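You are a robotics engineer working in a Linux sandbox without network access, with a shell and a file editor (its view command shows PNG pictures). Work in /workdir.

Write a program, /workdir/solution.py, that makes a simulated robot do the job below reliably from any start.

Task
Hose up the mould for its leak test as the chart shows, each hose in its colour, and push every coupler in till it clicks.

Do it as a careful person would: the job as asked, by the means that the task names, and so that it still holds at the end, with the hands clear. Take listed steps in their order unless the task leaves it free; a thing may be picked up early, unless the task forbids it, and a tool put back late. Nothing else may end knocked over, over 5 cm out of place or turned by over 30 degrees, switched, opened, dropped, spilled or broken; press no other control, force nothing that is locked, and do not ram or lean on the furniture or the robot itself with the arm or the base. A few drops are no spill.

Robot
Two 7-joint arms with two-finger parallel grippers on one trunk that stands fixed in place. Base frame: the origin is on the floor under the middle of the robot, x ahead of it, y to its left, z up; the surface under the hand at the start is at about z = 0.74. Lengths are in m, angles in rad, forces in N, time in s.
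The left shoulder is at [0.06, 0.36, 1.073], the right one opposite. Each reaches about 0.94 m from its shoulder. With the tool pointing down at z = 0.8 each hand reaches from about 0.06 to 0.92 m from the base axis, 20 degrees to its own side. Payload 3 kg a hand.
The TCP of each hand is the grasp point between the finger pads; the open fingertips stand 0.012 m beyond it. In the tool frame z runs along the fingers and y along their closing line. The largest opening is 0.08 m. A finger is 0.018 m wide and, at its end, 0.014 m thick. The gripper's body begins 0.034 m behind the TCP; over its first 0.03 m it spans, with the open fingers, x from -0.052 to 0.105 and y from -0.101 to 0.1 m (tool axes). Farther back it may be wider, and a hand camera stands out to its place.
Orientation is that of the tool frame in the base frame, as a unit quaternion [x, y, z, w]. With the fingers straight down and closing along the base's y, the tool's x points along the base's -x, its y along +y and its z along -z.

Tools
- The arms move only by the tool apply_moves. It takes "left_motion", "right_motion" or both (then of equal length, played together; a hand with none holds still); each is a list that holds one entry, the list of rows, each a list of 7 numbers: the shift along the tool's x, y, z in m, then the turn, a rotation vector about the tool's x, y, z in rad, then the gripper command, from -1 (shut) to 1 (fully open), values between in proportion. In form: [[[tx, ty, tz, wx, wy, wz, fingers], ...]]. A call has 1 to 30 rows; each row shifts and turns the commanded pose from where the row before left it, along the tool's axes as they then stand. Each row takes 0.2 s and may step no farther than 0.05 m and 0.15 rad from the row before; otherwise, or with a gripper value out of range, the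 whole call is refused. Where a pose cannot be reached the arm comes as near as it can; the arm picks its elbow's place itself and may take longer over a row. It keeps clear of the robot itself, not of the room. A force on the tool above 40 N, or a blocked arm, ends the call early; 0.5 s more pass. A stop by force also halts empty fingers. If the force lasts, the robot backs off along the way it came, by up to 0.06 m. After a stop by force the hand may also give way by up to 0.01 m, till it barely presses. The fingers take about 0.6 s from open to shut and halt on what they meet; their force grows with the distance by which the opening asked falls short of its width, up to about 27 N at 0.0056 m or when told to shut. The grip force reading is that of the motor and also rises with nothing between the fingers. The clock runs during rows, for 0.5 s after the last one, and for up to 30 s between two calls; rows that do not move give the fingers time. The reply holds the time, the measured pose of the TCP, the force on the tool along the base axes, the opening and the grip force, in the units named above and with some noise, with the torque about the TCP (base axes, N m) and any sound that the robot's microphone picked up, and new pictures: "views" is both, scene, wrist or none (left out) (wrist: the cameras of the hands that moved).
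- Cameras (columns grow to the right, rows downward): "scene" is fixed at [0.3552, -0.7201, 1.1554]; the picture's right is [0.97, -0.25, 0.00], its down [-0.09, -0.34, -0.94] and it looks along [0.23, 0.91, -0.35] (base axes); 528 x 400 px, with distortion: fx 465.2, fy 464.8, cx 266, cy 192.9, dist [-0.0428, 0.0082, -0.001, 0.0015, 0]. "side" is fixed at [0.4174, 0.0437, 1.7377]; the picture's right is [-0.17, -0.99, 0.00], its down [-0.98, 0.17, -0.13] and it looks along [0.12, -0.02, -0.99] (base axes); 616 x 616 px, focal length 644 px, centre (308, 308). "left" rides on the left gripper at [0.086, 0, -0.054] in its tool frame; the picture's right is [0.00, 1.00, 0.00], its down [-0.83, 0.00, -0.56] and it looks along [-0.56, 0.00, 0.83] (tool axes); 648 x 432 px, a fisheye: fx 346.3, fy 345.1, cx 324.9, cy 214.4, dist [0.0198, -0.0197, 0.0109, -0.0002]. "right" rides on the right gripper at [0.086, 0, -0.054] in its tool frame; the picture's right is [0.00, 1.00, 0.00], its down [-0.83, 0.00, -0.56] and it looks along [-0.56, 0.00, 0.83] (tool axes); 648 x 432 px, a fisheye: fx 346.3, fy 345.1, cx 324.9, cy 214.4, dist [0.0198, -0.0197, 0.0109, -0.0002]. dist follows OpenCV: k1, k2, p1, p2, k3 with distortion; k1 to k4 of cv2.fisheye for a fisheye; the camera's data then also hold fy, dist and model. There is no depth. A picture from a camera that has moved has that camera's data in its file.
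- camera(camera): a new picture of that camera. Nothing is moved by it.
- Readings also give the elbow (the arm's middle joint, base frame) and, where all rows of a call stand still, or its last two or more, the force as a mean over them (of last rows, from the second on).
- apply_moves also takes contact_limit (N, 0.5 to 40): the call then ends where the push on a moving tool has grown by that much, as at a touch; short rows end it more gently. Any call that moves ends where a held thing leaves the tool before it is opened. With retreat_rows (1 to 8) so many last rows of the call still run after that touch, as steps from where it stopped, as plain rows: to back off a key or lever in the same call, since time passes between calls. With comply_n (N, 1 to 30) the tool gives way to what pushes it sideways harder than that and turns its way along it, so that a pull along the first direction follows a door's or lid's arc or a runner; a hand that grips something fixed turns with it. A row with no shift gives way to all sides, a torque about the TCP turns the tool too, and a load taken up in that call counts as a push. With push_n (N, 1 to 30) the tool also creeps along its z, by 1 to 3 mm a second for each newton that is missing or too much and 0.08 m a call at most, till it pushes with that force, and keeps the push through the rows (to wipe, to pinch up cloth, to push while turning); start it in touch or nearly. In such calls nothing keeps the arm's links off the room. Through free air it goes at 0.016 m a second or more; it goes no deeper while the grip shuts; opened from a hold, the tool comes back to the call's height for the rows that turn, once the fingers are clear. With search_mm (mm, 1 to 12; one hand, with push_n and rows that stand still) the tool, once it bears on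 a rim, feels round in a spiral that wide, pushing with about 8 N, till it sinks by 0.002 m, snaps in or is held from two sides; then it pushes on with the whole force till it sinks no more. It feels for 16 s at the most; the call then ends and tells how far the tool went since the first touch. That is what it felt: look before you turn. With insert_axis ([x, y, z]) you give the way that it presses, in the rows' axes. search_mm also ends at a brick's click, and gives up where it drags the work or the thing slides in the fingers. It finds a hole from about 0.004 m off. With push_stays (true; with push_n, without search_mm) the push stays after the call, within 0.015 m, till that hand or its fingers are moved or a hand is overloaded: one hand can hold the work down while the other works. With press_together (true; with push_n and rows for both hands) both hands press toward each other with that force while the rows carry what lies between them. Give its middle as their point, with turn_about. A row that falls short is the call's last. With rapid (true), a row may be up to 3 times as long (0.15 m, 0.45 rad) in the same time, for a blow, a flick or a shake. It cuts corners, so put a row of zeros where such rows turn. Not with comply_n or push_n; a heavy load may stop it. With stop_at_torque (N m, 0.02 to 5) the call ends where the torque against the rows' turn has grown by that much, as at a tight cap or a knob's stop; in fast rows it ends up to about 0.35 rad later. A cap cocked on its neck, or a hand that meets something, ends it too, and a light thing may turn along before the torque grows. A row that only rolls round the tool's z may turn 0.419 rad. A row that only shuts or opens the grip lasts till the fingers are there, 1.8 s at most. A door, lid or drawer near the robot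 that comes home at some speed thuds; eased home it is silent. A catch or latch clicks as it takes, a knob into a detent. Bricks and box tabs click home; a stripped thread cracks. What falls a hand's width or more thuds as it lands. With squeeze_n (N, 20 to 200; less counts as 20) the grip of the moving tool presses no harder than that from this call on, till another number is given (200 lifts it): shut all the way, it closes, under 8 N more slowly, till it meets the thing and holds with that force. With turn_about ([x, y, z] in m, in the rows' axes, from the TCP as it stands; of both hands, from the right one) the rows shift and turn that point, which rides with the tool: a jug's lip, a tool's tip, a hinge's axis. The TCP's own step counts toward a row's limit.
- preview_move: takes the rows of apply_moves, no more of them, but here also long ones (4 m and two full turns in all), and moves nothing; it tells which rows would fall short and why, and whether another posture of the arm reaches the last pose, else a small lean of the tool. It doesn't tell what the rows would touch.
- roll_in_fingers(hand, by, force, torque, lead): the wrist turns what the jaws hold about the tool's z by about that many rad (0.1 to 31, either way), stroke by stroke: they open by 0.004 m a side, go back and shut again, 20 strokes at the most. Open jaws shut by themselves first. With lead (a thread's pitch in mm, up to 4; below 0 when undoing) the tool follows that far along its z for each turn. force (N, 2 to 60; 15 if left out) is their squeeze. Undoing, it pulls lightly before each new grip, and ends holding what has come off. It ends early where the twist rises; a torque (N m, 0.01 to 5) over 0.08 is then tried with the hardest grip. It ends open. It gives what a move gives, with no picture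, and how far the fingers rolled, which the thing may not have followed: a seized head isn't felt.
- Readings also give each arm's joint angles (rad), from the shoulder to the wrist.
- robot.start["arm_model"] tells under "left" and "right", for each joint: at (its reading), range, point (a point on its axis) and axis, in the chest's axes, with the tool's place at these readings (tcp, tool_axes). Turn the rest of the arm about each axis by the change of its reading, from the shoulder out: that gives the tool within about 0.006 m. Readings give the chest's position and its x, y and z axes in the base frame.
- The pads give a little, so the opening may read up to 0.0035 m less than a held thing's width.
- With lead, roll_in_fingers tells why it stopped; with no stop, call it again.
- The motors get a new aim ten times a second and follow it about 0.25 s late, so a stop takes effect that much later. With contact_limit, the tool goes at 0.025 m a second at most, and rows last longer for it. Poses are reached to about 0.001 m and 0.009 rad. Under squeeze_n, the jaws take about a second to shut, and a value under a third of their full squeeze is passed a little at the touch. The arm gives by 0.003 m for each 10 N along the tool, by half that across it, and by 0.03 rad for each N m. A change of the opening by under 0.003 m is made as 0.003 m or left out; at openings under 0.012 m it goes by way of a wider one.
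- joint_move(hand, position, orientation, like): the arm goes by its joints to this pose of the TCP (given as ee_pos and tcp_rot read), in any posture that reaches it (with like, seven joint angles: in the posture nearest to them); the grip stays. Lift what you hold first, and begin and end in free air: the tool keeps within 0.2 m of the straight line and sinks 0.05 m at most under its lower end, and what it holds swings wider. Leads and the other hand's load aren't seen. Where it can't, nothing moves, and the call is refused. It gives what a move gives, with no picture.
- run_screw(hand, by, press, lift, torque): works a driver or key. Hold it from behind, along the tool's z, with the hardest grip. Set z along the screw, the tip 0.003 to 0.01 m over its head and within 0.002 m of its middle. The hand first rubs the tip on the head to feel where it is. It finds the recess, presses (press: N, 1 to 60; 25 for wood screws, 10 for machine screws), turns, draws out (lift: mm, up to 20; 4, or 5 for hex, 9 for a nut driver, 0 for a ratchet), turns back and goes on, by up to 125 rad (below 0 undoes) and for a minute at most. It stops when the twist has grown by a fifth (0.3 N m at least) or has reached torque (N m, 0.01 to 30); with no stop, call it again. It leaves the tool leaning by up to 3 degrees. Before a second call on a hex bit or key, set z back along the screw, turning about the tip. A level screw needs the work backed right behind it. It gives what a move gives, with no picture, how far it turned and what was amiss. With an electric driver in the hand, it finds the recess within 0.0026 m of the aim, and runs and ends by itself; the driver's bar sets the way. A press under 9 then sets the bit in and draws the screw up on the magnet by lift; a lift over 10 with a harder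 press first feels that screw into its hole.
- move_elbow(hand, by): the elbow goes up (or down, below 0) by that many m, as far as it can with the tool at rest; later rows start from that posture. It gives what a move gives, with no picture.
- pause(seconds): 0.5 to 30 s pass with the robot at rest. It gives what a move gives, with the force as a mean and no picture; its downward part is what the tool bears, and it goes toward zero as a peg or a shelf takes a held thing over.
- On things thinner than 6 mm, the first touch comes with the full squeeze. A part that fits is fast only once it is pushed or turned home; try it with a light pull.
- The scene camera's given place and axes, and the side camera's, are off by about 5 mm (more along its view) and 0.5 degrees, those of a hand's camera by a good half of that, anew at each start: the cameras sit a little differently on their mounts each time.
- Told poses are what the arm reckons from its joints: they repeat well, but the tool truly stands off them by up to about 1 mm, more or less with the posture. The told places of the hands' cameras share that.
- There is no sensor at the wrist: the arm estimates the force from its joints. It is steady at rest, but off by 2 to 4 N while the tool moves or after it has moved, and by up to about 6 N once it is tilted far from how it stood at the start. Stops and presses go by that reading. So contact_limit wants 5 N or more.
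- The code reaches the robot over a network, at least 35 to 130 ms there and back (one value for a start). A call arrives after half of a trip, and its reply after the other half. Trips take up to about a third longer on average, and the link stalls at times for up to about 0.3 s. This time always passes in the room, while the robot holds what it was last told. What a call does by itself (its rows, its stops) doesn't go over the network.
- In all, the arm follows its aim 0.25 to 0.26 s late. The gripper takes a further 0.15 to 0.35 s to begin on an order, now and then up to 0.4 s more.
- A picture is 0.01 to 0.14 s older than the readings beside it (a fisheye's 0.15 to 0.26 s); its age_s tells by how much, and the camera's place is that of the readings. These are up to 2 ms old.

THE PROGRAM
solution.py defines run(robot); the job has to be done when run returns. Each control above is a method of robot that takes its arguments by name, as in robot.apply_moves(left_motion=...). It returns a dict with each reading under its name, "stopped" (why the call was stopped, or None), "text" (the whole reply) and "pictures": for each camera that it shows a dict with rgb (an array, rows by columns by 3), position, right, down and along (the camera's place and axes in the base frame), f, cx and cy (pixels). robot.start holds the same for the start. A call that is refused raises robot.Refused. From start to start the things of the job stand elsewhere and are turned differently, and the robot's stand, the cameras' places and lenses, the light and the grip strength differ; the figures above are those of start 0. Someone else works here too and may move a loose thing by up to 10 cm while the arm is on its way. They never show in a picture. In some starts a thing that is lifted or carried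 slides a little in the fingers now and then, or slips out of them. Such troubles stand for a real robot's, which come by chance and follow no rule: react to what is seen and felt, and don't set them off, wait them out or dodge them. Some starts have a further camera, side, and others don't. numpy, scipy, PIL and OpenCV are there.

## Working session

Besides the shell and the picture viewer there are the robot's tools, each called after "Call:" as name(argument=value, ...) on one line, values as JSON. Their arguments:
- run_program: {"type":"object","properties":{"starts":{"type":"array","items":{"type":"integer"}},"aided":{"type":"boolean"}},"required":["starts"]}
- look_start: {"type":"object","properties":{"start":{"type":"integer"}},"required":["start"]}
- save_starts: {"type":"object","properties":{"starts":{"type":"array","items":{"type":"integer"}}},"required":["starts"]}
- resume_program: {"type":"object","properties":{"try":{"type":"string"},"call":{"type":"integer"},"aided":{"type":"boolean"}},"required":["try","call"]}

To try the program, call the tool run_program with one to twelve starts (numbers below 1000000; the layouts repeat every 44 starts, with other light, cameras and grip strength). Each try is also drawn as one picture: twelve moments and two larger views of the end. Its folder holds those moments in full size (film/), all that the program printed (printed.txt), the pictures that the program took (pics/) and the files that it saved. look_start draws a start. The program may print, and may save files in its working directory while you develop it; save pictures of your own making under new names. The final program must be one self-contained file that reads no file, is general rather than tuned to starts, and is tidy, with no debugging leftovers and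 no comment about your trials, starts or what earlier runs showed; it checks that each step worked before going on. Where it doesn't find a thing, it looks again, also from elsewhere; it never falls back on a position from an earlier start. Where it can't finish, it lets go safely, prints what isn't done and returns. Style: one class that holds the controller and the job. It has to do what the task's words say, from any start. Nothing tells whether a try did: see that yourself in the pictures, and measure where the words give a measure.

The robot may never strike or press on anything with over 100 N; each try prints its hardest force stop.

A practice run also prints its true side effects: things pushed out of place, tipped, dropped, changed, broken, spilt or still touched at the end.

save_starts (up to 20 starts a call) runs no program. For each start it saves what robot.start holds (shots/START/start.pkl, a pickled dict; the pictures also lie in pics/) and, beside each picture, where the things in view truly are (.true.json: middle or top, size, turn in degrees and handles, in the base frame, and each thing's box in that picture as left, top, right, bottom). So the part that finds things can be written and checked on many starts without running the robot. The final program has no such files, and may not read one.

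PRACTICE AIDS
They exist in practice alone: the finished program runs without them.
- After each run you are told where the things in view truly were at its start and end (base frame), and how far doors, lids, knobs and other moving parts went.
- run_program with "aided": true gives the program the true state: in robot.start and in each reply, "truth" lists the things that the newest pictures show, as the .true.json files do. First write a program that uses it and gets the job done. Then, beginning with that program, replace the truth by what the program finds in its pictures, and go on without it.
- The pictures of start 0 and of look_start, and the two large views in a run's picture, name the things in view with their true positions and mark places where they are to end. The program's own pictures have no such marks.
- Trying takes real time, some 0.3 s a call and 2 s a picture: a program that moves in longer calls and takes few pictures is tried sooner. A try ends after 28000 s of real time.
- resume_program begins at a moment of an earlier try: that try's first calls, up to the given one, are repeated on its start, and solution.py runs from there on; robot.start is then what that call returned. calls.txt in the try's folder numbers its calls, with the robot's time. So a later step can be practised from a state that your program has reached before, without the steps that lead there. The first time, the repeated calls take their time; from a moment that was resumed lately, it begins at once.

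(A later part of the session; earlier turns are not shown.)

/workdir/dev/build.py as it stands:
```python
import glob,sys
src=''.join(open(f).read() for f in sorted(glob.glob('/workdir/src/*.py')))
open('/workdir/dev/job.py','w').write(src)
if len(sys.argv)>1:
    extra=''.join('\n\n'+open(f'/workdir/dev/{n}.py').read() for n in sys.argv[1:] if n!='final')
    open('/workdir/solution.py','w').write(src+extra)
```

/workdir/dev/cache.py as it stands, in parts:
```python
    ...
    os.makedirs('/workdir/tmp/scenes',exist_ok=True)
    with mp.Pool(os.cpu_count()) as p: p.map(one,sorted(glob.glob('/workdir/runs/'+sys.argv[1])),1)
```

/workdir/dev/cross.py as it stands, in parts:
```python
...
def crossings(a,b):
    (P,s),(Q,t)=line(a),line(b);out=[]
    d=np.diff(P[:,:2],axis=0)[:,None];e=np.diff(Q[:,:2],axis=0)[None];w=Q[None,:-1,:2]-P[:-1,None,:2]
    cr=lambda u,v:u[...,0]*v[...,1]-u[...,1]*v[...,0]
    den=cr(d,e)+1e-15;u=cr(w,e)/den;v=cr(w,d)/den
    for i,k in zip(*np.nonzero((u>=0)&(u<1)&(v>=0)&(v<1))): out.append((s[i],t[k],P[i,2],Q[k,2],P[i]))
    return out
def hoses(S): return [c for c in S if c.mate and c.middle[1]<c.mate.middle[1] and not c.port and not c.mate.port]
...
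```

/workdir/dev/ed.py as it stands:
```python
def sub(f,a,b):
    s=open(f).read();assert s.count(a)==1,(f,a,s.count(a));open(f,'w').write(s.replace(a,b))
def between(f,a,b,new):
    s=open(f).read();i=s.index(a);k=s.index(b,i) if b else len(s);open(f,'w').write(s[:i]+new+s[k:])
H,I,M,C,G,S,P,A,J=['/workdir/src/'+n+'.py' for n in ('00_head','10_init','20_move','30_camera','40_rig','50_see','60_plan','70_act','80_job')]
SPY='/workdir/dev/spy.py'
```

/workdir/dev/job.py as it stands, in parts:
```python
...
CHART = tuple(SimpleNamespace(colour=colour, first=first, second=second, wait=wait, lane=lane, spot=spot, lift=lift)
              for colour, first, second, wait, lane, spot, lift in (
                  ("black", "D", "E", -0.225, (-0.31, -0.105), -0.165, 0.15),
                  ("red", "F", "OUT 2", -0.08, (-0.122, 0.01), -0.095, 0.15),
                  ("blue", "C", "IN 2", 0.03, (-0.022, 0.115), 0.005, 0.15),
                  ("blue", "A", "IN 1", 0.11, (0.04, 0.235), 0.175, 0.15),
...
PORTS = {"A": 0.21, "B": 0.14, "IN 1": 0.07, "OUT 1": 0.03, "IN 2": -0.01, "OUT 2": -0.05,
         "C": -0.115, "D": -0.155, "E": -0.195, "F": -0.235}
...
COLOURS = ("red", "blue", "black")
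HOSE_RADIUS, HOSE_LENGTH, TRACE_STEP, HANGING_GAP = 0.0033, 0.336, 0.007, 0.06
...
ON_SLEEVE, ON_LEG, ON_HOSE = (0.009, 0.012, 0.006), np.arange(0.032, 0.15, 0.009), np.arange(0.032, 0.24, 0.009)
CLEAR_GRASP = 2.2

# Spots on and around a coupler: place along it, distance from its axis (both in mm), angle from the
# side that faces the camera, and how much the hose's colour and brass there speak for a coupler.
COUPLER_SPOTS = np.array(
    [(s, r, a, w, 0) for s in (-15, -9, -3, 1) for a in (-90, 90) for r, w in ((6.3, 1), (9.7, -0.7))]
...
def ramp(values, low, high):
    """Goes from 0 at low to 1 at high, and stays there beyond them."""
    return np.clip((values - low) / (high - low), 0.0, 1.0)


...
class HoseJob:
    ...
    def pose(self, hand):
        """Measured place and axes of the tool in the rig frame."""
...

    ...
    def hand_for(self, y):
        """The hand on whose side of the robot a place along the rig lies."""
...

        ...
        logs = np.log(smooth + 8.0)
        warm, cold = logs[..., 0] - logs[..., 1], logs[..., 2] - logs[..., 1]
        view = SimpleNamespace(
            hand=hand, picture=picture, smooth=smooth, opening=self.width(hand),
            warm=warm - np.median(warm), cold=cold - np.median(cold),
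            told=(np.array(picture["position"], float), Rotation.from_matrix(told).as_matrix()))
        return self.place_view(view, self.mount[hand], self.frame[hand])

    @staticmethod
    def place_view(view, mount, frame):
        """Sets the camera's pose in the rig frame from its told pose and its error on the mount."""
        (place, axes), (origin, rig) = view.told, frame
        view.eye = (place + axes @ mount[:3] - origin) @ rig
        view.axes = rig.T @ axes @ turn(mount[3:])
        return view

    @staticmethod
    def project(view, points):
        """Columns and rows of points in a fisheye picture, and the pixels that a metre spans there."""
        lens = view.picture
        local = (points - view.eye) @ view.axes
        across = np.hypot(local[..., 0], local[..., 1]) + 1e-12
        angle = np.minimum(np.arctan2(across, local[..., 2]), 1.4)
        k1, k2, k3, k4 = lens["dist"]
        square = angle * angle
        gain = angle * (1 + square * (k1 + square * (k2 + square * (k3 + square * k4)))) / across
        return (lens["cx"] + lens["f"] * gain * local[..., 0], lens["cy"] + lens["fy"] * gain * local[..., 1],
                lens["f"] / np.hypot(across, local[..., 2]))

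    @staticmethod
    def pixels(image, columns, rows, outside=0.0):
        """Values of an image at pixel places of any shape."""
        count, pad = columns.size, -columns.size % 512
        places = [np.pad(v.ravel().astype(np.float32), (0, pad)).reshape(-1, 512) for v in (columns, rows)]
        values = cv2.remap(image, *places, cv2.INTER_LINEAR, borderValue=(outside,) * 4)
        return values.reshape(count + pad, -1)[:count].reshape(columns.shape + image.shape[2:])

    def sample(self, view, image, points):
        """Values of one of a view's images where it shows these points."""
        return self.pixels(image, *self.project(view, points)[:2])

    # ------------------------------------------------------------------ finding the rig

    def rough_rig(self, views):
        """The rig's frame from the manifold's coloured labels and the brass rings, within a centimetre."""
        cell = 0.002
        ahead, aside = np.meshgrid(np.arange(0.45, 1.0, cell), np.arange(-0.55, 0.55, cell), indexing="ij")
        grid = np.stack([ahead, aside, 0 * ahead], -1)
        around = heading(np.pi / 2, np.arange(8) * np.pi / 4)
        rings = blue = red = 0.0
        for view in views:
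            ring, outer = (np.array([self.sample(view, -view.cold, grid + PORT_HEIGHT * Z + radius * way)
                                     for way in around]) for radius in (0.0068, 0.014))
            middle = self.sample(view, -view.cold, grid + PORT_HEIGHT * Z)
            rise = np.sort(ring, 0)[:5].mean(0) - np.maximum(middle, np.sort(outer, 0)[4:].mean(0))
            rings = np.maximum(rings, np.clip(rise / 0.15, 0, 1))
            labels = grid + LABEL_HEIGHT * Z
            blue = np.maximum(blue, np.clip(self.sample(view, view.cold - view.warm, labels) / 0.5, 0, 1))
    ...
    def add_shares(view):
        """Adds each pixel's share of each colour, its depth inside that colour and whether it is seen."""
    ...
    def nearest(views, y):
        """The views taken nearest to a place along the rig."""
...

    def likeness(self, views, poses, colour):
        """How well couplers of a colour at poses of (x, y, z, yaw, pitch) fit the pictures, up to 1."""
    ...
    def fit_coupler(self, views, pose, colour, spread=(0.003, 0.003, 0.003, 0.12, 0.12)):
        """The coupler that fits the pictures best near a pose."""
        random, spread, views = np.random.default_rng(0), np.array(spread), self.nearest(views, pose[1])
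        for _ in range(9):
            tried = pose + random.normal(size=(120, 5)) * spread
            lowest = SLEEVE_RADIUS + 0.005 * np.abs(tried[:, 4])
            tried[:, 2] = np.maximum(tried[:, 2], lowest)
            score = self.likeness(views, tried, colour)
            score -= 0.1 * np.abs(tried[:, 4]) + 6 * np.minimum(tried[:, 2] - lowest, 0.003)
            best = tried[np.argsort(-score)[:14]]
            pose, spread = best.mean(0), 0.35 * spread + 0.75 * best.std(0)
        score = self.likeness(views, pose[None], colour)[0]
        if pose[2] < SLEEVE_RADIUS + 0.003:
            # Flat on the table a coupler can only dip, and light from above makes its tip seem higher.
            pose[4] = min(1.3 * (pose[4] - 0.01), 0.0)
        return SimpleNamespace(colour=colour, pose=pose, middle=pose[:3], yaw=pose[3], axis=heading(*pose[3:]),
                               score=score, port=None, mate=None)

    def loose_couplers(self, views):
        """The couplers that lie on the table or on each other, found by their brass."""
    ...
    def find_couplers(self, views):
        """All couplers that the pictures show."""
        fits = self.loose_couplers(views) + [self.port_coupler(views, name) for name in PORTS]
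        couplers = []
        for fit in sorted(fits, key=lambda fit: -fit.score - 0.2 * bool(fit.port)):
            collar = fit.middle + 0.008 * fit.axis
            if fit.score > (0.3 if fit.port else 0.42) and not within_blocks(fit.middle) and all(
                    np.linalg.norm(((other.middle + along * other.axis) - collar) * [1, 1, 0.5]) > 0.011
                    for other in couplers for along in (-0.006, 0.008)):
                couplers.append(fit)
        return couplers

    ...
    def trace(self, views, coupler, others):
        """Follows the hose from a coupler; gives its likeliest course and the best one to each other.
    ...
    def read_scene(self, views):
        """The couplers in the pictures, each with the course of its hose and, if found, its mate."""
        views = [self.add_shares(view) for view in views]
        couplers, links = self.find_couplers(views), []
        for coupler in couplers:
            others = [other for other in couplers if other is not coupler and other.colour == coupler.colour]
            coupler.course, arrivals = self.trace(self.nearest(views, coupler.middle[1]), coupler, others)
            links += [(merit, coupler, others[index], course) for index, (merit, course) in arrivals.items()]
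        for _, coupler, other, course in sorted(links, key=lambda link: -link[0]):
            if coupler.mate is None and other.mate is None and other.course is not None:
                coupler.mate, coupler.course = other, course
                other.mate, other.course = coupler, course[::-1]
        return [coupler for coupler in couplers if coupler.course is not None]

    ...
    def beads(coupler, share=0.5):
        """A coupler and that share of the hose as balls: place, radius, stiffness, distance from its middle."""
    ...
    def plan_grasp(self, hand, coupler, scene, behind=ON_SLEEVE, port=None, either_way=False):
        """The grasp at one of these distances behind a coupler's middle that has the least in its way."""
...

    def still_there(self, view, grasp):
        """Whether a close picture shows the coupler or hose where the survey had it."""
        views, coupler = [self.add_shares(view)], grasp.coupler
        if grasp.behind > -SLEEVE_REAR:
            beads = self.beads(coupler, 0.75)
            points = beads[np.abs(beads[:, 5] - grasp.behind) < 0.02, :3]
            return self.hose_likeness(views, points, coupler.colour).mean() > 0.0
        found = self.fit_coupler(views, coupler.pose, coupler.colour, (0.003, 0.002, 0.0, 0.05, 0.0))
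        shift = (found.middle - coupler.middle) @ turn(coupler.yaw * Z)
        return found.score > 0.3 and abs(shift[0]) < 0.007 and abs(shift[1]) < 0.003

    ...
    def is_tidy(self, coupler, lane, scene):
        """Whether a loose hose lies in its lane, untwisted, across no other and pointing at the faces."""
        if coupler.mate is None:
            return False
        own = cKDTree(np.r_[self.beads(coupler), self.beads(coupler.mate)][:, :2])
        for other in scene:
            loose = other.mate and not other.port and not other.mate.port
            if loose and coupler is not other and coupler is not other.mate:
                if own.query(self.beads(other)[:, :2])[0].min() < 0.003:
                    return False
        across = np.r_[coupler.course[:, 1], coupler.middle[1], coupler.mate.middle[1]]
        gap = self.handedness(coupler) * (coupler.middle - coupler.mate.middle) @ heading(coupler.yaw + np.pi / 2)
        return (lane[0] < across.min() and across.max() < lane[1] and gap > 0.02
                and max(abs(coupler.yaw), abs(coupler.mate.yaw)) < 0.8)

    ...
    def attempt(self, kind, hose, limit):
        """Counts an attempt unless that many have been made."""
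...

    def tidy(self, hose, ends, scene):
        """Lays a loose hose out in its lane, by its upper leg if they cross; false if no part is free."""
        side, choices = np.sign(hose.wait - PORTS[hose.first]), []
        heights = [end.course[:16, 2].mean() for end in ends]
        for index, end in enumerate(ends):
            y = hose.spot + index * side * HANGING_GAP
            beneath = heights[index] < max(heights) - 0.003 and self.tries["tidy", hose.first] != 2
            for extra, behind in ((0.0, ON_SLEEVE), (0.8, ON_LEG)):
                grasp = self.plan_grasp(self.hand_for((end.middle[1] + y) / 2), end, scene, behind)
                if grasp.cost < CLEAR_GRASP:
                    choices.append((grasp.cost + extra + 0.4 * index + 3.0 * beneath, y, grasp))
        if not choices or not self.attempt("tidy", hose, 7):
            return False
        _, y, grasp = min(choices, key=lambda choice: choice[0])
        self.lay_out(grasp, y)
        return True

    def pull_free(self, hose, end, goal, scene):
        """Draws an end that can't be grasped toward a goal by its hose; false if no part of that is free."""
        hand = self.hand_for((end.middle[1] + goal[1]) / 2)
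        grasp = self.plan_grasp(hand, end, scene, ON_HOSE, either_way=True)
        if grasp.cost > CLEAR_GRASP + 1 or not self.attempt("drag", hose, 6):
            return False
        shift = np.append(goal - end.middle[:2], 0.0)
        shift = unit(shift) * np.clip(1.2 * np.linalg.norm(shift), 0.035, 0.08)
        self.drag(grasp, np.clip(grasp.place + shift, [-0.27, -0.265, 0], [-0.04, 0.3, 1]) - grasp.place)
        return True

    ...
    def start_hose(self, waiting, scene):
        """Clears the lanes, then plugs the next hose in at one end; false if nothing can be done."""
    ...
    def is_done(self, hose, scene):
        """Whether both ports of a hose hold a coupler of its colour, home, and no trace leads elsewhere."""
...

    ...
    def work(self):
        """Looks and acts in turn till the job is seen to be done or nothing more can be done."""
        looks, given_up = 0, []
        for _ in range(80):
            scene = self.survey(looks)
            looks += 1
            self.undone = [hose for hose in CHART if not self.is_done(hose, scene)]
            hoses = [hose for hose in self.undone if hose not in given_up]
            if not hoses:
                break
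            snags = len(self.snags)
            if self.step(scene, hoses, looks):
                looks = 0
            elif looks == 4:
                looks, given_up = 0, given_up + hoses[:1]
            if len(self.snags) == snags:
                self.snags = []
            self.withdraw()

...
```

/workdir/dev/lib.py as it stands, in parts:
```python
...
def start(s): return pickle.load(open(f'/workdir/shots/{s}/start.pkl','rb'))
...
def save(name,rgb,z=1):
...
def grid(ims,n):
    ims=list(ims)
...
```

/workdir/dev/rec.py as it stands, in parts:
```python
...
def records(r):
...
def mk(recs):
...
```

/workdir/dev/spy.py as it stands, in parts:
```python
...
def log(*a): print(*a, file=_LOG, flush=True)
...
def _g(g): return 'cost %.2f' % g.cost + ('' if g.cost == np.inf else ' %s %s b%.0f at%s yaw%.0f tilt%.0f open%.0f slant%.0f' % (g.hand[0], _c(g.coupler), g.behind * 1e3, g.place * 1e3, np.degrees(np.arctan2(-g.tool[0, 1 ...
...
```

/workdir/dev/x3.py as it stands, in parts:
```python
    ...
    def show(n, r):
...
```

```bash
cd /workdir/dev && cat > crossview.py <<'EOF'
from cross import *
ims=[]
for name,cyc in [a.split(':') for a in sys.argv[1:]]:
    cyc=int(cyc);S,act,fr=pickle.load(open(f'/workdir/tmp/scenes/{name}.pkl','rb'))[cyc];H=hoses(S)
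    j,V=mk([x for x in records('/workdir/runs/'+name) if x['tag']=='survey' and x['cycle']==cyc])
    X_=[(a,b,x) for i,a in enumerate(H) for b in H[i+1:] for x in crossings(a,b)]
    m=np.mean([x[4] for _,_,x in X_],0);v=min([v for v in V if v.eye[2]>.25],key=lambda v:abs(v.eye[1]-m[1]))
    c,r,_=j.project(v,m);c,r=int(c),int(r);im=cv2.resize(np.pad(v.picture['rgb'],((70,70),(70,70),(0,0)))[r:r+140,c:c+140],None,fx=3,fy=3,interpolation=cv2.INTER_CUBIC)
    for a,b,x in X_:
        u,w,_=j.project(v,x[4]);top=a if x[2]>x[3] else b
        cv2.putText(im,top.colour[:3]+('R' if top.middle[1]==min(a.middle[1],b.middle[1]) else 'L')+'%.0f'%(abs(x[2]-x[3])*1e3),(int((u-c+70)*3+18),int((w-r+70)*3)),0,.45,(255,255,0),1)
    cv2.putText(im,name,(5,15),0,.5,(0,255,0),1);ims.append(im)
save('a',grid(ims,3))
EOF
python3 crossview.py 027_start1104:1 027_start1107:1 020_start10:1 020_start23:1 025_start85:1 025_start74:1
```

```text
(no output)
```

View /workdir/tmp/a.png

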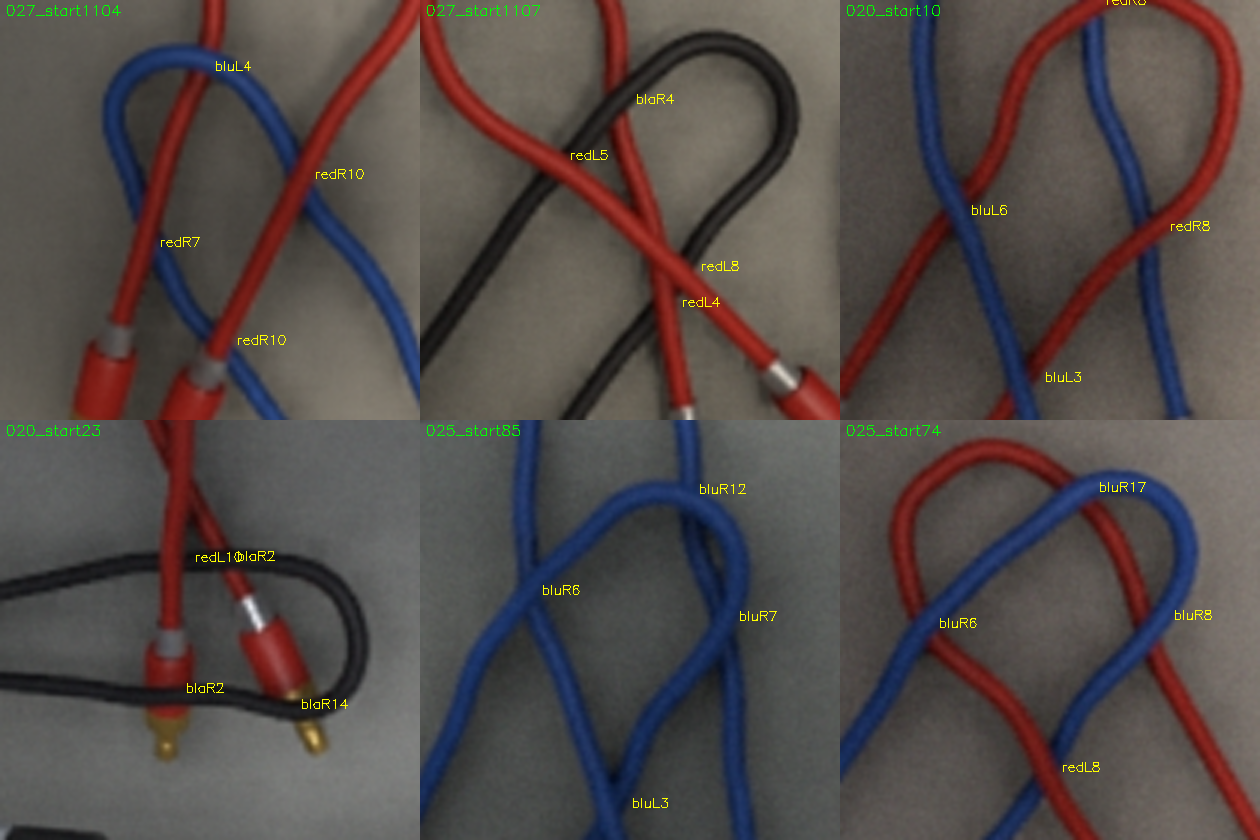

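```bash
cd /workdir/dev && python3 -c "
from lib import *
s=start(0)
for h in ('left','right'): print(h,[np.round(j['range'],2).tolist() for j in (s['arm_model'][h]['joints'] if 'joints' in s['arm_model'][h] else s['arm_model'][h])])
"; ls ../tmp/scenes | wc -l; grep -h 'NONE' ../runs/02[0-7]*/log.txt | grep -o '[a-z]*[@A-Z0-9 ]*([^)]*)~NONE' | awk '{print $NF}' | sed 's/)~NONE//' | sort | uniq -c | tr '\n' ' '
```

```text
41
      3 s0.43       3 s0.44      12 s0.45       9 s0.46       1 s0.47       5 s0.48       5 s0.49       3 s0.50       6 s0.51       4 s0.52       1 s0.53       3 s0.54       3 s0.55       2 s0.69       1 s0.74       1 s0.77       1 s0.78       1 s0.79       1 s0.80       1 s0.88       1 s0.89 Traceback (most recent call last):
  File "<string>", line 4, in <module>
    for h in ('left','right'): print(h,[np.round(j['range'],2).tolist() for j in (s['arm_model'][h]['joints'] if 'joints' in s['arm_model'][h] else s['arm_model'][h])])
                                                 ~^^^^^^^^^
TypeError: string indices must be integers, not 'str'
```

```bash
cd /workdir/dev && python3 -c "
from lib import *
s=start(0)
m=s['arm_model']['left']
print({k:(np.round(v,2).tolist() if k in('range','at') else type(v)) for k,v in m.items()})
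"; for f in ../runs/02[0-7]*/log.txt; do grep -h 'NONE' $f | awk -v f=$(basename $(dirname $f)) '{n=split($0,a,"|"); s=""; for(i=1;i<=n;i++) if(a[i]~/NONE/){sub(/.*t=[0-9]+ [0-9]+/,"",a[i]); s=s a[i]}; print f,$2,"n="$6,s}' | awk '{k=$3 $4; sub(/,.*/,"",k)} k!=p{print} {p=k}' | head -4; done | cut -c1-170
```

```text
{'at': [0.1, -0.0, -0.02, 2.22, -0.0, 0.92, 0.07], 'range': [[-2.86, 2.86], [-1.73, 1.73], [-2.86, 2.86], [0.1, 3.04], [-2.86, 2.86], [-0.58, 3.12], [-3.65, 2.08]], 'point': <class 'list'>, 'axis': <class 'list'>, 'slides': <class 'list'>, 'tcp': <class 'list'>, 'tool_axes': <class 'list'>}
020_start10 7 n=9  bla@D(-10,-155,42 y0 p0 s0.50)~NONE 
020_start10 9 n=9  bla@D(-12,-155,42 y0 p0 s0.51)~NONE 
020_start10 10 n=10  bla@E(-11,-195,42 y0 p0 s0.49)~NONE  bla@D(-10,-155,42 y0 p0 s0.51)~NONE 
020_start10 11 n=9  bla@D(-10,-155,42 y0 p0 s0.51)~NONE 
020_start18 3 n=11  blu(-97,132,28 y-2 p-7 s0.45)~NONE 
020_start19 4 n=11  red(-87,-32,8 y36 p-1 s0.48)~NONE 
020_start23 3 n=10  bla(-81,-160,12 y-135 p-17 s0.78)~NONE  bla(-96,-145,10 y-124 p-17 s0.77)~NONE 
020_start23 10 n=11  red(-129,-41,27 y-0 p-2 s0.43)~NONE 
020_start23 12 n=9  bla@D(-13,-155,42 y0 p0 s0.52)~NONE 
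024_start64 10 n=10  bla@E(-11,-195,42 y0 p0 s0.50)~NONE  bla@D(-12,-155,42 y0 p0 s0.55)~NONE 
024_start66 1 n=10  blu(-44,-128,8 y5 p0 s0.55)~NONE  red(-48,-86,8 y5 p0 s0.88)~NONE 
024_start66 2 n=10  red(-44,-128,8 y5 p0 s0.89)~NONE  blu(-48,-86,8 y5 p0 s0.55)~NONE 
024_start70 10 n=10  bla@E(-12,-195,42 y0 p0 s0.46)~NONE  bla@D(-12,-155,42 y0 p0 s0.54)~NONE 
024_start70 14 n=10  bla@E(-11,-195,42 y0 p0 s0.45)~NONE  bla@D(-10,-155,42 y0 p0 s0.51)~NONE 
024_start72 12 n=11  blu(-98,139,22 y2 p0 s0.44)~NONE 
024_start72 15 n=10  bla@E(-10,-195,42 y0 p0 s0.52)~NONE  bla@D(-10,-155,42 y0 p0 s0.54)~NONE 
024_start72 16 n=11  blu(-97,139,22 y2 p1 s0.43)~NONE 
027_start1107 4 n=11  blu(-97,55,8 y146 p-2 s0.45)~NONE 
027_start1107 5 n=11  bla(-60,-150,9 y-88 p0 s0.69)~NONE  bla(-83,-144,8 y-126 p-4 s0.74)~NONE  blu(-97,55,8 y145 p-0 s0.45)~NONE 
027_start1107 6 n=11  blu(-97,55,8 y145 p-1 s0.45)~NONE 
027_start1107 7 n=12  bla(-84,-111,10 y154 p-3 s0.44)~NONE  blu(-97,55,8 y145 p-2 s0.46)~NONE 
027_start1137 10 n=10  bla@E(-10,-195,42 y0 p0 s0.49)~NONE  bla@D(-12,-155,42 y0 p0 s0.52)~NONE 
```

```bash
cd /workdir/dev && python3 -c "
from cross import *
for f in sorted(glob.glob('/workdir/tmp/scenes/*.pkl')):
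    for cyc,(S,act,fr) in pickle.load(open(f,'rb')).items():
        bad=[(c.colour,(c.middle*1e3).round().tolist(),round(c.score,2)) for c in S if not c.mate and not c.port]
        if bad or len(S)!=10: print(f[20:-4],cyc,len(S),bad)
"
```

```text
016_start13 11 11 [('red', [-82.0, 226.0, 11.0], np.float64(0.46))]
016_start13 25 11 [('red', [-81.0, 226.0, 10.0], np.float64(0.44))]
016_start2 9 10 [('blue', [-169.0, 145.0, 16.0], np.float64(0.83)), ('blue', [-174.0, 89.0, 8.0], np.float64(0.74))]
016_start2 16 10 [('blue', [-184.0, 166.0, 16.0], np.float64(0.82)), ('blue', [-183.0, 110.0, 8.0], np.float64(0.73))]
016_start2 17 10 [('blue', [-184.0, 166.0, 16.0], np.float64(0.81)), ('blue', [-183.0, 110.0, 8.0], np.float64(0.72))]
016_start2 25 10 [('blue', [-93.0, 112.0, 8.0], np.float64(0.82)), ('blue', [-59.0, 147.0, 8.0], np.float64(0.79))]
016_start4 3 9 [('red', [-295.0, -91.0, 8.0], np.float64(0.86))]
016_start4 4 8 []
016_start7 4 10 [('black', [-106.0, -110.0, 10.0], np.float64(0.65)), ('black', [-115.0, -83.0, 8.0], np.float64(0.63))]
016_start7 5 10 [('black', [-188.0, -66.0, 9.0], np.float64(0.72)), ('black', [-178.0, -92.0, 8.0], np.float64(0.63))]
020_start18 3 11 [('blue', [-97.0, 132.0, 28.0], np.float64(0.45))]
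020_start19 4 11 [('red', [-87.0, -32.0, 8.0], np.float64(0.48))]
020_start23 3 10 [('black', [-81.0, -160.0, 12.0], np.float64(0.78)), ('black', [-96.0, -145.0, 10.0], np.float64(0.77))]
024_start66 1 10 [('red', [-48.0, -86.0, 8.0], np.float64(0.88)), ('blue', [-44.0, -128.0, 8.0], np.float64(0.55))]
024_start66 2 10 [('red', [-44.0, -128.0, 8.0], np.float64(0.89)), ('blue', [-48.0, -86.0, 8.0], np.float64(0.55))]
027_start1104 3 8 []
027_start1104 4 8 []
027_start1104 5 8 []
027_start1107 4 11 [('blue', [-97.0, 55.0, 8.0], np.float64(0.45))]
027_start1107 5 11 [('black', [-83.0, -144.0, 8.0], np.float64(0.74)), ('black', [-60.0, -150.0, 9.0], np.float64(0.69)), ('blue', [-97.0, 55.0, 8.0], np.float64(0.45))]
027_start1107 6 11 [('blue', [-97.0, 55.0, 8.0], np.float64(0.45))]
027_start1107 7 12 [('blue', [-97.0, 55.0, 8.0], np.float64(0.46)), ('black', [-84.0, -111.0, 10.0], np.float64(0.44))]
027_start1107 8 11 [('blue', [-97.0, 55.0, 8.0], np.float64(0.45))]
027_start1107 18 10 [('blue', [-123.0, 74.0, 8.0], np.float64(0.8)), ('red', [-124.0, 55.0, 8.0], np.float64(0.54))]
```

```bash
cd /workdir/dev && cat > t1.py <<'EOF'
from rec import *
for name,cyc,y in (('024_start66',1,-.128),('027_start1107',18,.055)):
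    j,V=mk([x for x in records('/workdir/runs/'+name) if x['tag']=='survey' and x['cycle']==cyc]);V=[j.add_shares(v) for v in V]
    for f in j.loose_couplers(V):
        if abs(f.middle[1]-y)<.025: print(name,f.colour,(f.pose*[1e3,1e3,1e3,57,57]).round(),round(f.score,2),[round(j.likeness(j.nearest(V,y),f.pose[None],c)[0],2) for c in COLOURS])
EOF
python3 t1.py
```

```text
024_start66 red [ -43. -130.    8.   14.    0.] 0.46 [np.float64(0.45), np.float64(0.43), np.float64(0.45)]
024_start66 blue [ -44. -128.    8.    5.    0.] 0.55 [np.float64(0.88), np.float64(0.55), np.float64(0.53)]
024_start66 black [ -44. -128.    8.    5.    0.] 0.53 [np.float64(0.88), np.float64(0.55), np.float64(0.52)]
027_start1107 red [-124.   55.    8.   -6.   -1.] 0.54 [np.float64(0.54), np.float64(0.8), np.float64(0.5)]
027_start1107 red [-122.   74.    8.  -15.   -1.] 0.53 [np.float64(0.53), np.float64(0.79), np.float64(0.5)]
027_start1107 blue [-125.   61.    8.   20.    0.] 0.49 [np.float64(0.38), np.float64(0.48), np.float64(0.36)]
027_start1107 blue [-123.   74.    8.  -16.   -0.] 0.8 [np.float64(0.52), np.float64(0.8), np.float64(0.48)]
027_start1107 black [-124.   56.    8.  -10.   -2.] 0.5 [np.float64(0.51), np.float64(0.66), np.float64(0.5)]
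027_start1107 black [-123.   72.    8.   -9.   -4.] 0.53 [np.float64(0.48), np.float64(0.55), np.float64(0.53)]
```

```bash
cd /workdir/dev && cat > e9.py <<'EOF'
from ed import *
sub(H,'''CLEAR_GRASP = 2.2
''','''CLEAR_GRASP = 2.2

# The most burden from a hose that lies on top with which the one beneath is lifted first.
SAFE_BURDEN = 0.9
''')
sub(S,'''        """The coupler that fits the pictures best near a pose."""''','''        """The coupler that fits the pictures best near a pose, with the colour that it shows there."""''')
sub(S,'''        score = self.likeness(views, pose[None], colour)[0]
''','''        score, colour = max((self.likeness(views, pose[None], key)[0], key) for key in COLOURS)
''')
sub(S,'''score=score, port=None, mate=None)''','''score=score, port=None, mate=None, course=None)''')
sub(S,'''        """All couplers that the pictures show."""''','''        """All that looks like a coupler in the pictures, the likeliest first."""''')
sub(S,'''        couplers, links = self.find_couplers(views), []
        for coupler in couplers:
            others = [other for other in couplers if other is not coupler and other.colour == coupler.colour]
            coupler.course, arrivals = self.trace(self.nearest(views, coupler.middle[1]), coupler, others)
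            links += [(merit, coupler, others[index], course) for index, (merit, course) in arrivals.items()]
''','''        couplers, links = self.find_couplers(views), []
        missing = Counter(hose.colour for hose in 2 * CHART)
        for coupler in couplers:
            if missing[coupler.colour] > 0:
                others = [other for other in couplers if other is not coupler and other.colour == coupler.colour]
                coupler.course, arrivals = self.trace(self.nearest(views, coupler.middle[1]), coupler, others)
                missing[coupler.colour] -= coupler.course is not None
                links += [(merit, coupler, others[index], course) for index, (merit, course) in arrivals.items()]
''')
open(P,'a').write('''    @staticmethod
    def loose_others(coupler, scene):
        """The ends of the other hoses that are traced all the way and plugged in nowhere."""
        return [other for other in scene if other.mate and not other.port and not other.mate.port
                and other is not coupler and other is not coupler.mate]

    def burden(self, grasp, scene):
        """How badly a lift by this grasp would throw a hose that lies on top, and an end of that hose.

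        The more hose has to pass under a crossing, the higher the other rises; by its couplers it tips over.
        """
        own, burdens = self.beads(grasp.coupler, 1.0), [(0.0, None)]
        passing = np.where(own[:, 5] > grasp.behind, own[-1, 5] - own[:, 5], own[:, 5]) / HOSE_LENGTH
        for other in self.loose_others(grasp.coupler, scene):
            cover = self.beads(other)
            gaps, nearest = cKDTree(cover[:, :2]).query(own[:, :2])
            covered = (gaps < 0.003) & (cover[nearest, 2] > own[:, 2] + 0.002)
            burdens.append((np.max(covered * passing * (1 + ramp(cover[nearest, 5], 0.13, 0.06))), other))
        return max(burdens, key=lambda burden: burden[0])

    def plan_lift(self, ends, goals, scene, upper_leg=True):
        """The best grasp for laying a hose out with its ends at these goals; None if no part of it is free."""
        heights, grasps = [end.course[:16, 2].mean() for end in ends], []
        for index, (end, goal) in enumerate(zip(ends, goals)):
            beneath = upper_leg and heights[index] < max(heights) - 0.003
            for extra, behind in ((0.0, ON_SLEEVE), (0.8, ON_LEG)):
                grasp = self.plan_grasp(self.hand_for((end.middle[1] + goal) / 2), end, scene, behind)
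                if grasp.cost < CLEAR_GRASP:
                    grasp.goal, (grasp.burden, grasp.cover) = goal, self.burden(grasp, scene)
                    grasp.cost += extra + 0.4 * index + 3.0 * beneath + 2.0 * grasp.burden
                    grasps.append(grasp)
        return min(grasps, key=lambda grasp: grasp.cost, default=None)

    def free_place(self, end, scene):
        """Places nearby for the right and left end of a loose hose where the least would lie under it."""
        others = np.concatenate([self.beads(other) for other in scene if other is not end and other is not end.mate])
        shifts = np.arange(-0.18, 0.181, 0.005)
        middles = np.clip(end.course[:, 1].mean() + shifts, -0.205, 0.28)
        under = (np.abs(others[:, 1] - middles[:, None]) < HANGING_GAP / 2 + 0.012) & (others[:, 0] < -0.05)
        return middles[np.argmin(under.sum(1) + 100 * np.abs(shifts))] + np.array([-0.5, 0.5]) * HANGING_GAP

''')
between(J,'''        for other in scene:
            loose = other.mate''','''        across = np.r_''','''        if any(own.query(self.beads(other)[:, :2])[0].min() < 0.003 for other in self.loose_others(coupler, scene)):
            return False
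''')
between(J,'    def tidy(','    def pull_free','''    def tidy(self, hose, ends, scene):
        """Lays a loose hose out in its lane, or first moves one that it would throw; false if no part is free."""
        goals = hose.spot, hose.spot + np.sign(hose.wait - PORTS[hose.first]) * HANGING_GAP
        grasp = self.plan_lift(ends, goals, scene, upper_leg=self.tries["tidy", hose.first] != 2)
        if grasp and grasp.burden > SAFE_BURDEN:
            upper = sorted((grasp.cover, grasp.cover.mate), key=self.handedness)
            safer = self.plan_lift(upper, self.free_place(grasp.cover, scene), scene)
            if safer and safer.burden < grasp.burden - 0.3 and self.attempt("uncover", hose, 3):
                self.lay_out(safer, safer.goal)
                return True
        if not grasp or not self.attempt("tidy", hose, 7):
            return False
        self.lay_out(grasp, grasp.goal)
        return True

''')
sub(J,'''            self.undone = [hose for hose in CHART if not self.is_done(hose, scene)]
            hoses = [hose for hose in self.undone if hose not in given_up]
''','''            undone = [hose for hose in CHART if not self.is_done(hose, scene)]
            if len(undone) < len(self.undone):
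                given_up = []
            self.undone, hoses = undone, [hose for hose in undone if hose not in given_up]
''')
sub(SPY,'''    def still_there(''','''    def plan_lift(self, *a, **k):
        g = super().plan_lift(*a, **k)
        if g: log('  lift', _g(g), 'burden %.2f goal %.0f' % (g.burden, g.goal * 1e3))
        return g
    def still_there(''')
EOF
python3 e9.py && python3 build.py spy && cat > t2.py <<'EOF'
from cross import *
class T(HoseJob):
    def lay_out(self,g,y): self.out='%s(%.0f,%.0f) b%.0f burden %.2f -> %.0f'%(g.coupler.colour[:3],*(g.coupler.middle[:2]*1e3),g.behind*1e3,g.burden,y*1e3)
    def plug(self,*a,**k): self.out='plug'
    def drag(self,*a,**k): self.out='drag'
import rec
for f in sorted(glob.glob('/workdir/tmp/scenes/*.pkl')):
    D=pickle.load(open(f,'rb'))
    for cyc,(S,act,fr) in D.items():
        H=hoses(S)
        if not act or any(c.port for c in S) or not any(crossings(a,b) for i,a in enumerate(H) for b in H[i+1:]): continue
        j=T(rec._R);j.frame=fr;j.out=None;j.start_hose(list(CHART),S)
        old=re.search(r' [lr] (\w+\(-?\d+,-?\d+).*?( b\d+)',act).expand(r'\1)\2')
        if j.out and 'burden 0.00' in j.out: continue
        print(f[20:-4],cyc,'old',old,'| new',j.out,'UNCOVER' if any(k[0]=='uncover' for k in j.tries) else '')
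EOF
OMP_NUM_THREADS=1 python3 t2.py
```

```text
016_start13 1 old red(-46,-124) b9 | new blu(-89,110) b131 burden 0.22 -> 175 
016_start13 2 old red(-94,-95) b9 | new blu(-89,110) b140 burden 0.22 -> 175 
016_start13 3 old blu(-89,110) b131 | new blu(-89,110) b131 burden 0.23 -> 175 
016_start13 4 old blu(-67,1) b12 | new blu(-102,156) b77 burden 0.25 -> 175 
016_start13 5 old blu(-80,13) b9 | new blu(-82,162) b104 burden 0.78 -> 175 
016_start13 6 old blu(-90,4) b9 | new blu(-83,162) b113 burden 0.69 -> 175 
016_start13 7 old blu(-81,160) b77 | new blu(-81,160) b77 burden 0.64 -> 175 
016_start13 8 old blu(-110,172) b104 | new blu(-110,172) b104 burden 0.57 -> 175 
016_start2 2 old red(-78,-119) b9 | new blu(-139,105) b77 burden 0.58 -> 115 
016_start2 3 old blu(-152,121) b77 | new blu(-152,121) b77 burden 0.45 -> 175 
016_start2 4 old blu(-105,183) b9 | new blu(-105,183) b9 burden 0.45 -> 175 
016_start4 2 old blu(-36,5) b12 | new red(-102,-59) b59 burden 0.23 -> -91 UNCOVER
016_start4 3 old blu(-77,149) b9 | new blu(-77,149) b9 burden 0.33 -> 175 
016_start6 3 old red(-74,-131) b12 | new red(-74,-131) b68 burden 0.13 -> -95 
016_start6 4 old bla(-130,-219) b9 | new red(-83,-96) b68 burden 0.15 -> -95 
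016_start7 3 old red(-118,-115) b6 | new red(-118,-115) b6 burden 0.29 -> -95 
016_start8 2 old blu(-95,-18) b9 | new blu(-95,13) b41 burden 0.31 -> 65 
016_start9 2 old red(-56,-122) b86 | new red(-56,-122) b86 burden 0.65 -> -95 
016_start9 3 old red(-113,-95) b9 | new red(-113,-95) b9 burden 0.69 -> -95 
018_start13 1 old blu(-89,110) b131 | new blu(-89,110) b131 burden 0.22 -> 175 
020_start10 2 old blu(-94,-29) b6 | new blu(-94,-29) b6 burden 0.38 -> 5 
020_start15 2 old blu(-117,37) b131 | new blu(-101,2) b59 burden 0.20 -> 115 
020_start19 1 old red(-123,194) b41 | new red(-135,218) b50 burden 0.18 -> 310 
020_start23 2 old red(-80,-120) b68 | new red(-80,-120) b68 burden 0.03 -> -35 
020_start42 3 old blu(-55,-31) b9 | new blu(-55,-31) b9 burden 0.52 -> 5 
020_start8 2 old blu(-96,-18) b41 | new blu(-96,13) b50 burden 0.30 -> 65 
024_start56 3 old blu(-74,119) b9 | new blu(-74,119) b9 burden 0.46 -> 175 
024_start60 3 old blu(-74,123) b9 | new blu(-74,123) b9 burden 0.50 -> 175 
024_start64 1 old blu(-42,106) b131 | new blu(-42,106) b131 burden 0.47 -> 115 
024_start68 1 old red(-75,206) b9 | new red(-95,235) b9 burden 0.24 -> 310 
024_start70 1 old red(-57,221) b59 | new red(-57,221) b59 burden 0.59 -> 310 
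024_start72 2 old blu(-62,10) b104 | new blu(-62,10) b104 burden 0.52 -> 65 
024_start72 4 old blu(-99,142) b9 | new blu(-99,142) b9 burden 0.40 -> 175 
025_start73 2 old blu(-107,80) b104 | new blu(-107,80) b104 burden 0.21 -> 115 
025_start74 1 old red(-77,230) b9 | new red(-77,230) b9 burden 0.75 -> 250 
025_start76 3 old blu(-69,123) b50 | new blu(-69,123) b50 burden 0.44 -> 175 
025_start78 3 old blu(-75,149) b9 | new blu(-75,149) b9 burden 0.51 -> 175 
025_start78 4 old red(-70,-129) b41 | new red(-80,-101) b41 burden 0.50 -> -35 
025_start82 2 old red(-117,-121) b9 | new red(-127,-81) b9 burden 0.38 -> -35 
025_start83 2 old blu(-60,104) b9 | new blu(-60,104) b9 burden 0.25 -> 175 
025_start83 4 old red(-82,-95) b9 | new blu(-88,175) b12 burden 0.28 -> 175 
025_start83 5 old bla(-128,-204) b59 | new blu(-88,175) b12 burden 0.28 -> 175 
025_start83 6 old blu(-88,175) b12 | new blu(-88,175) b12 burden 0.28 -> 175 
025_start85 2 old blu(-128,90) b12 | new blu(-128,90) b12 burden 0.74 -> 115 
025_start87 2 old blu(-123,-3) b122 | new blu(-123,-3) b122 burden 0.31 -> 5 
027_start1104 2 old blu(-37,4) b12 | new red(-102,-60) b50 burden 0.24 -> -91 UNCOVER
027_start1104 3 old blu(-76,148) b9 | new blu(-76,148) b9 burden 0.35 -> 175 
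027_start1107 3 old red(-139,-78) b6 | new red(-139,-78) b6 burden 0.28 -> -95 
027_start1137 3 old blu(-95,111) b9 | new blu(-95,111) b9 burden 0.46 -> 175 
```

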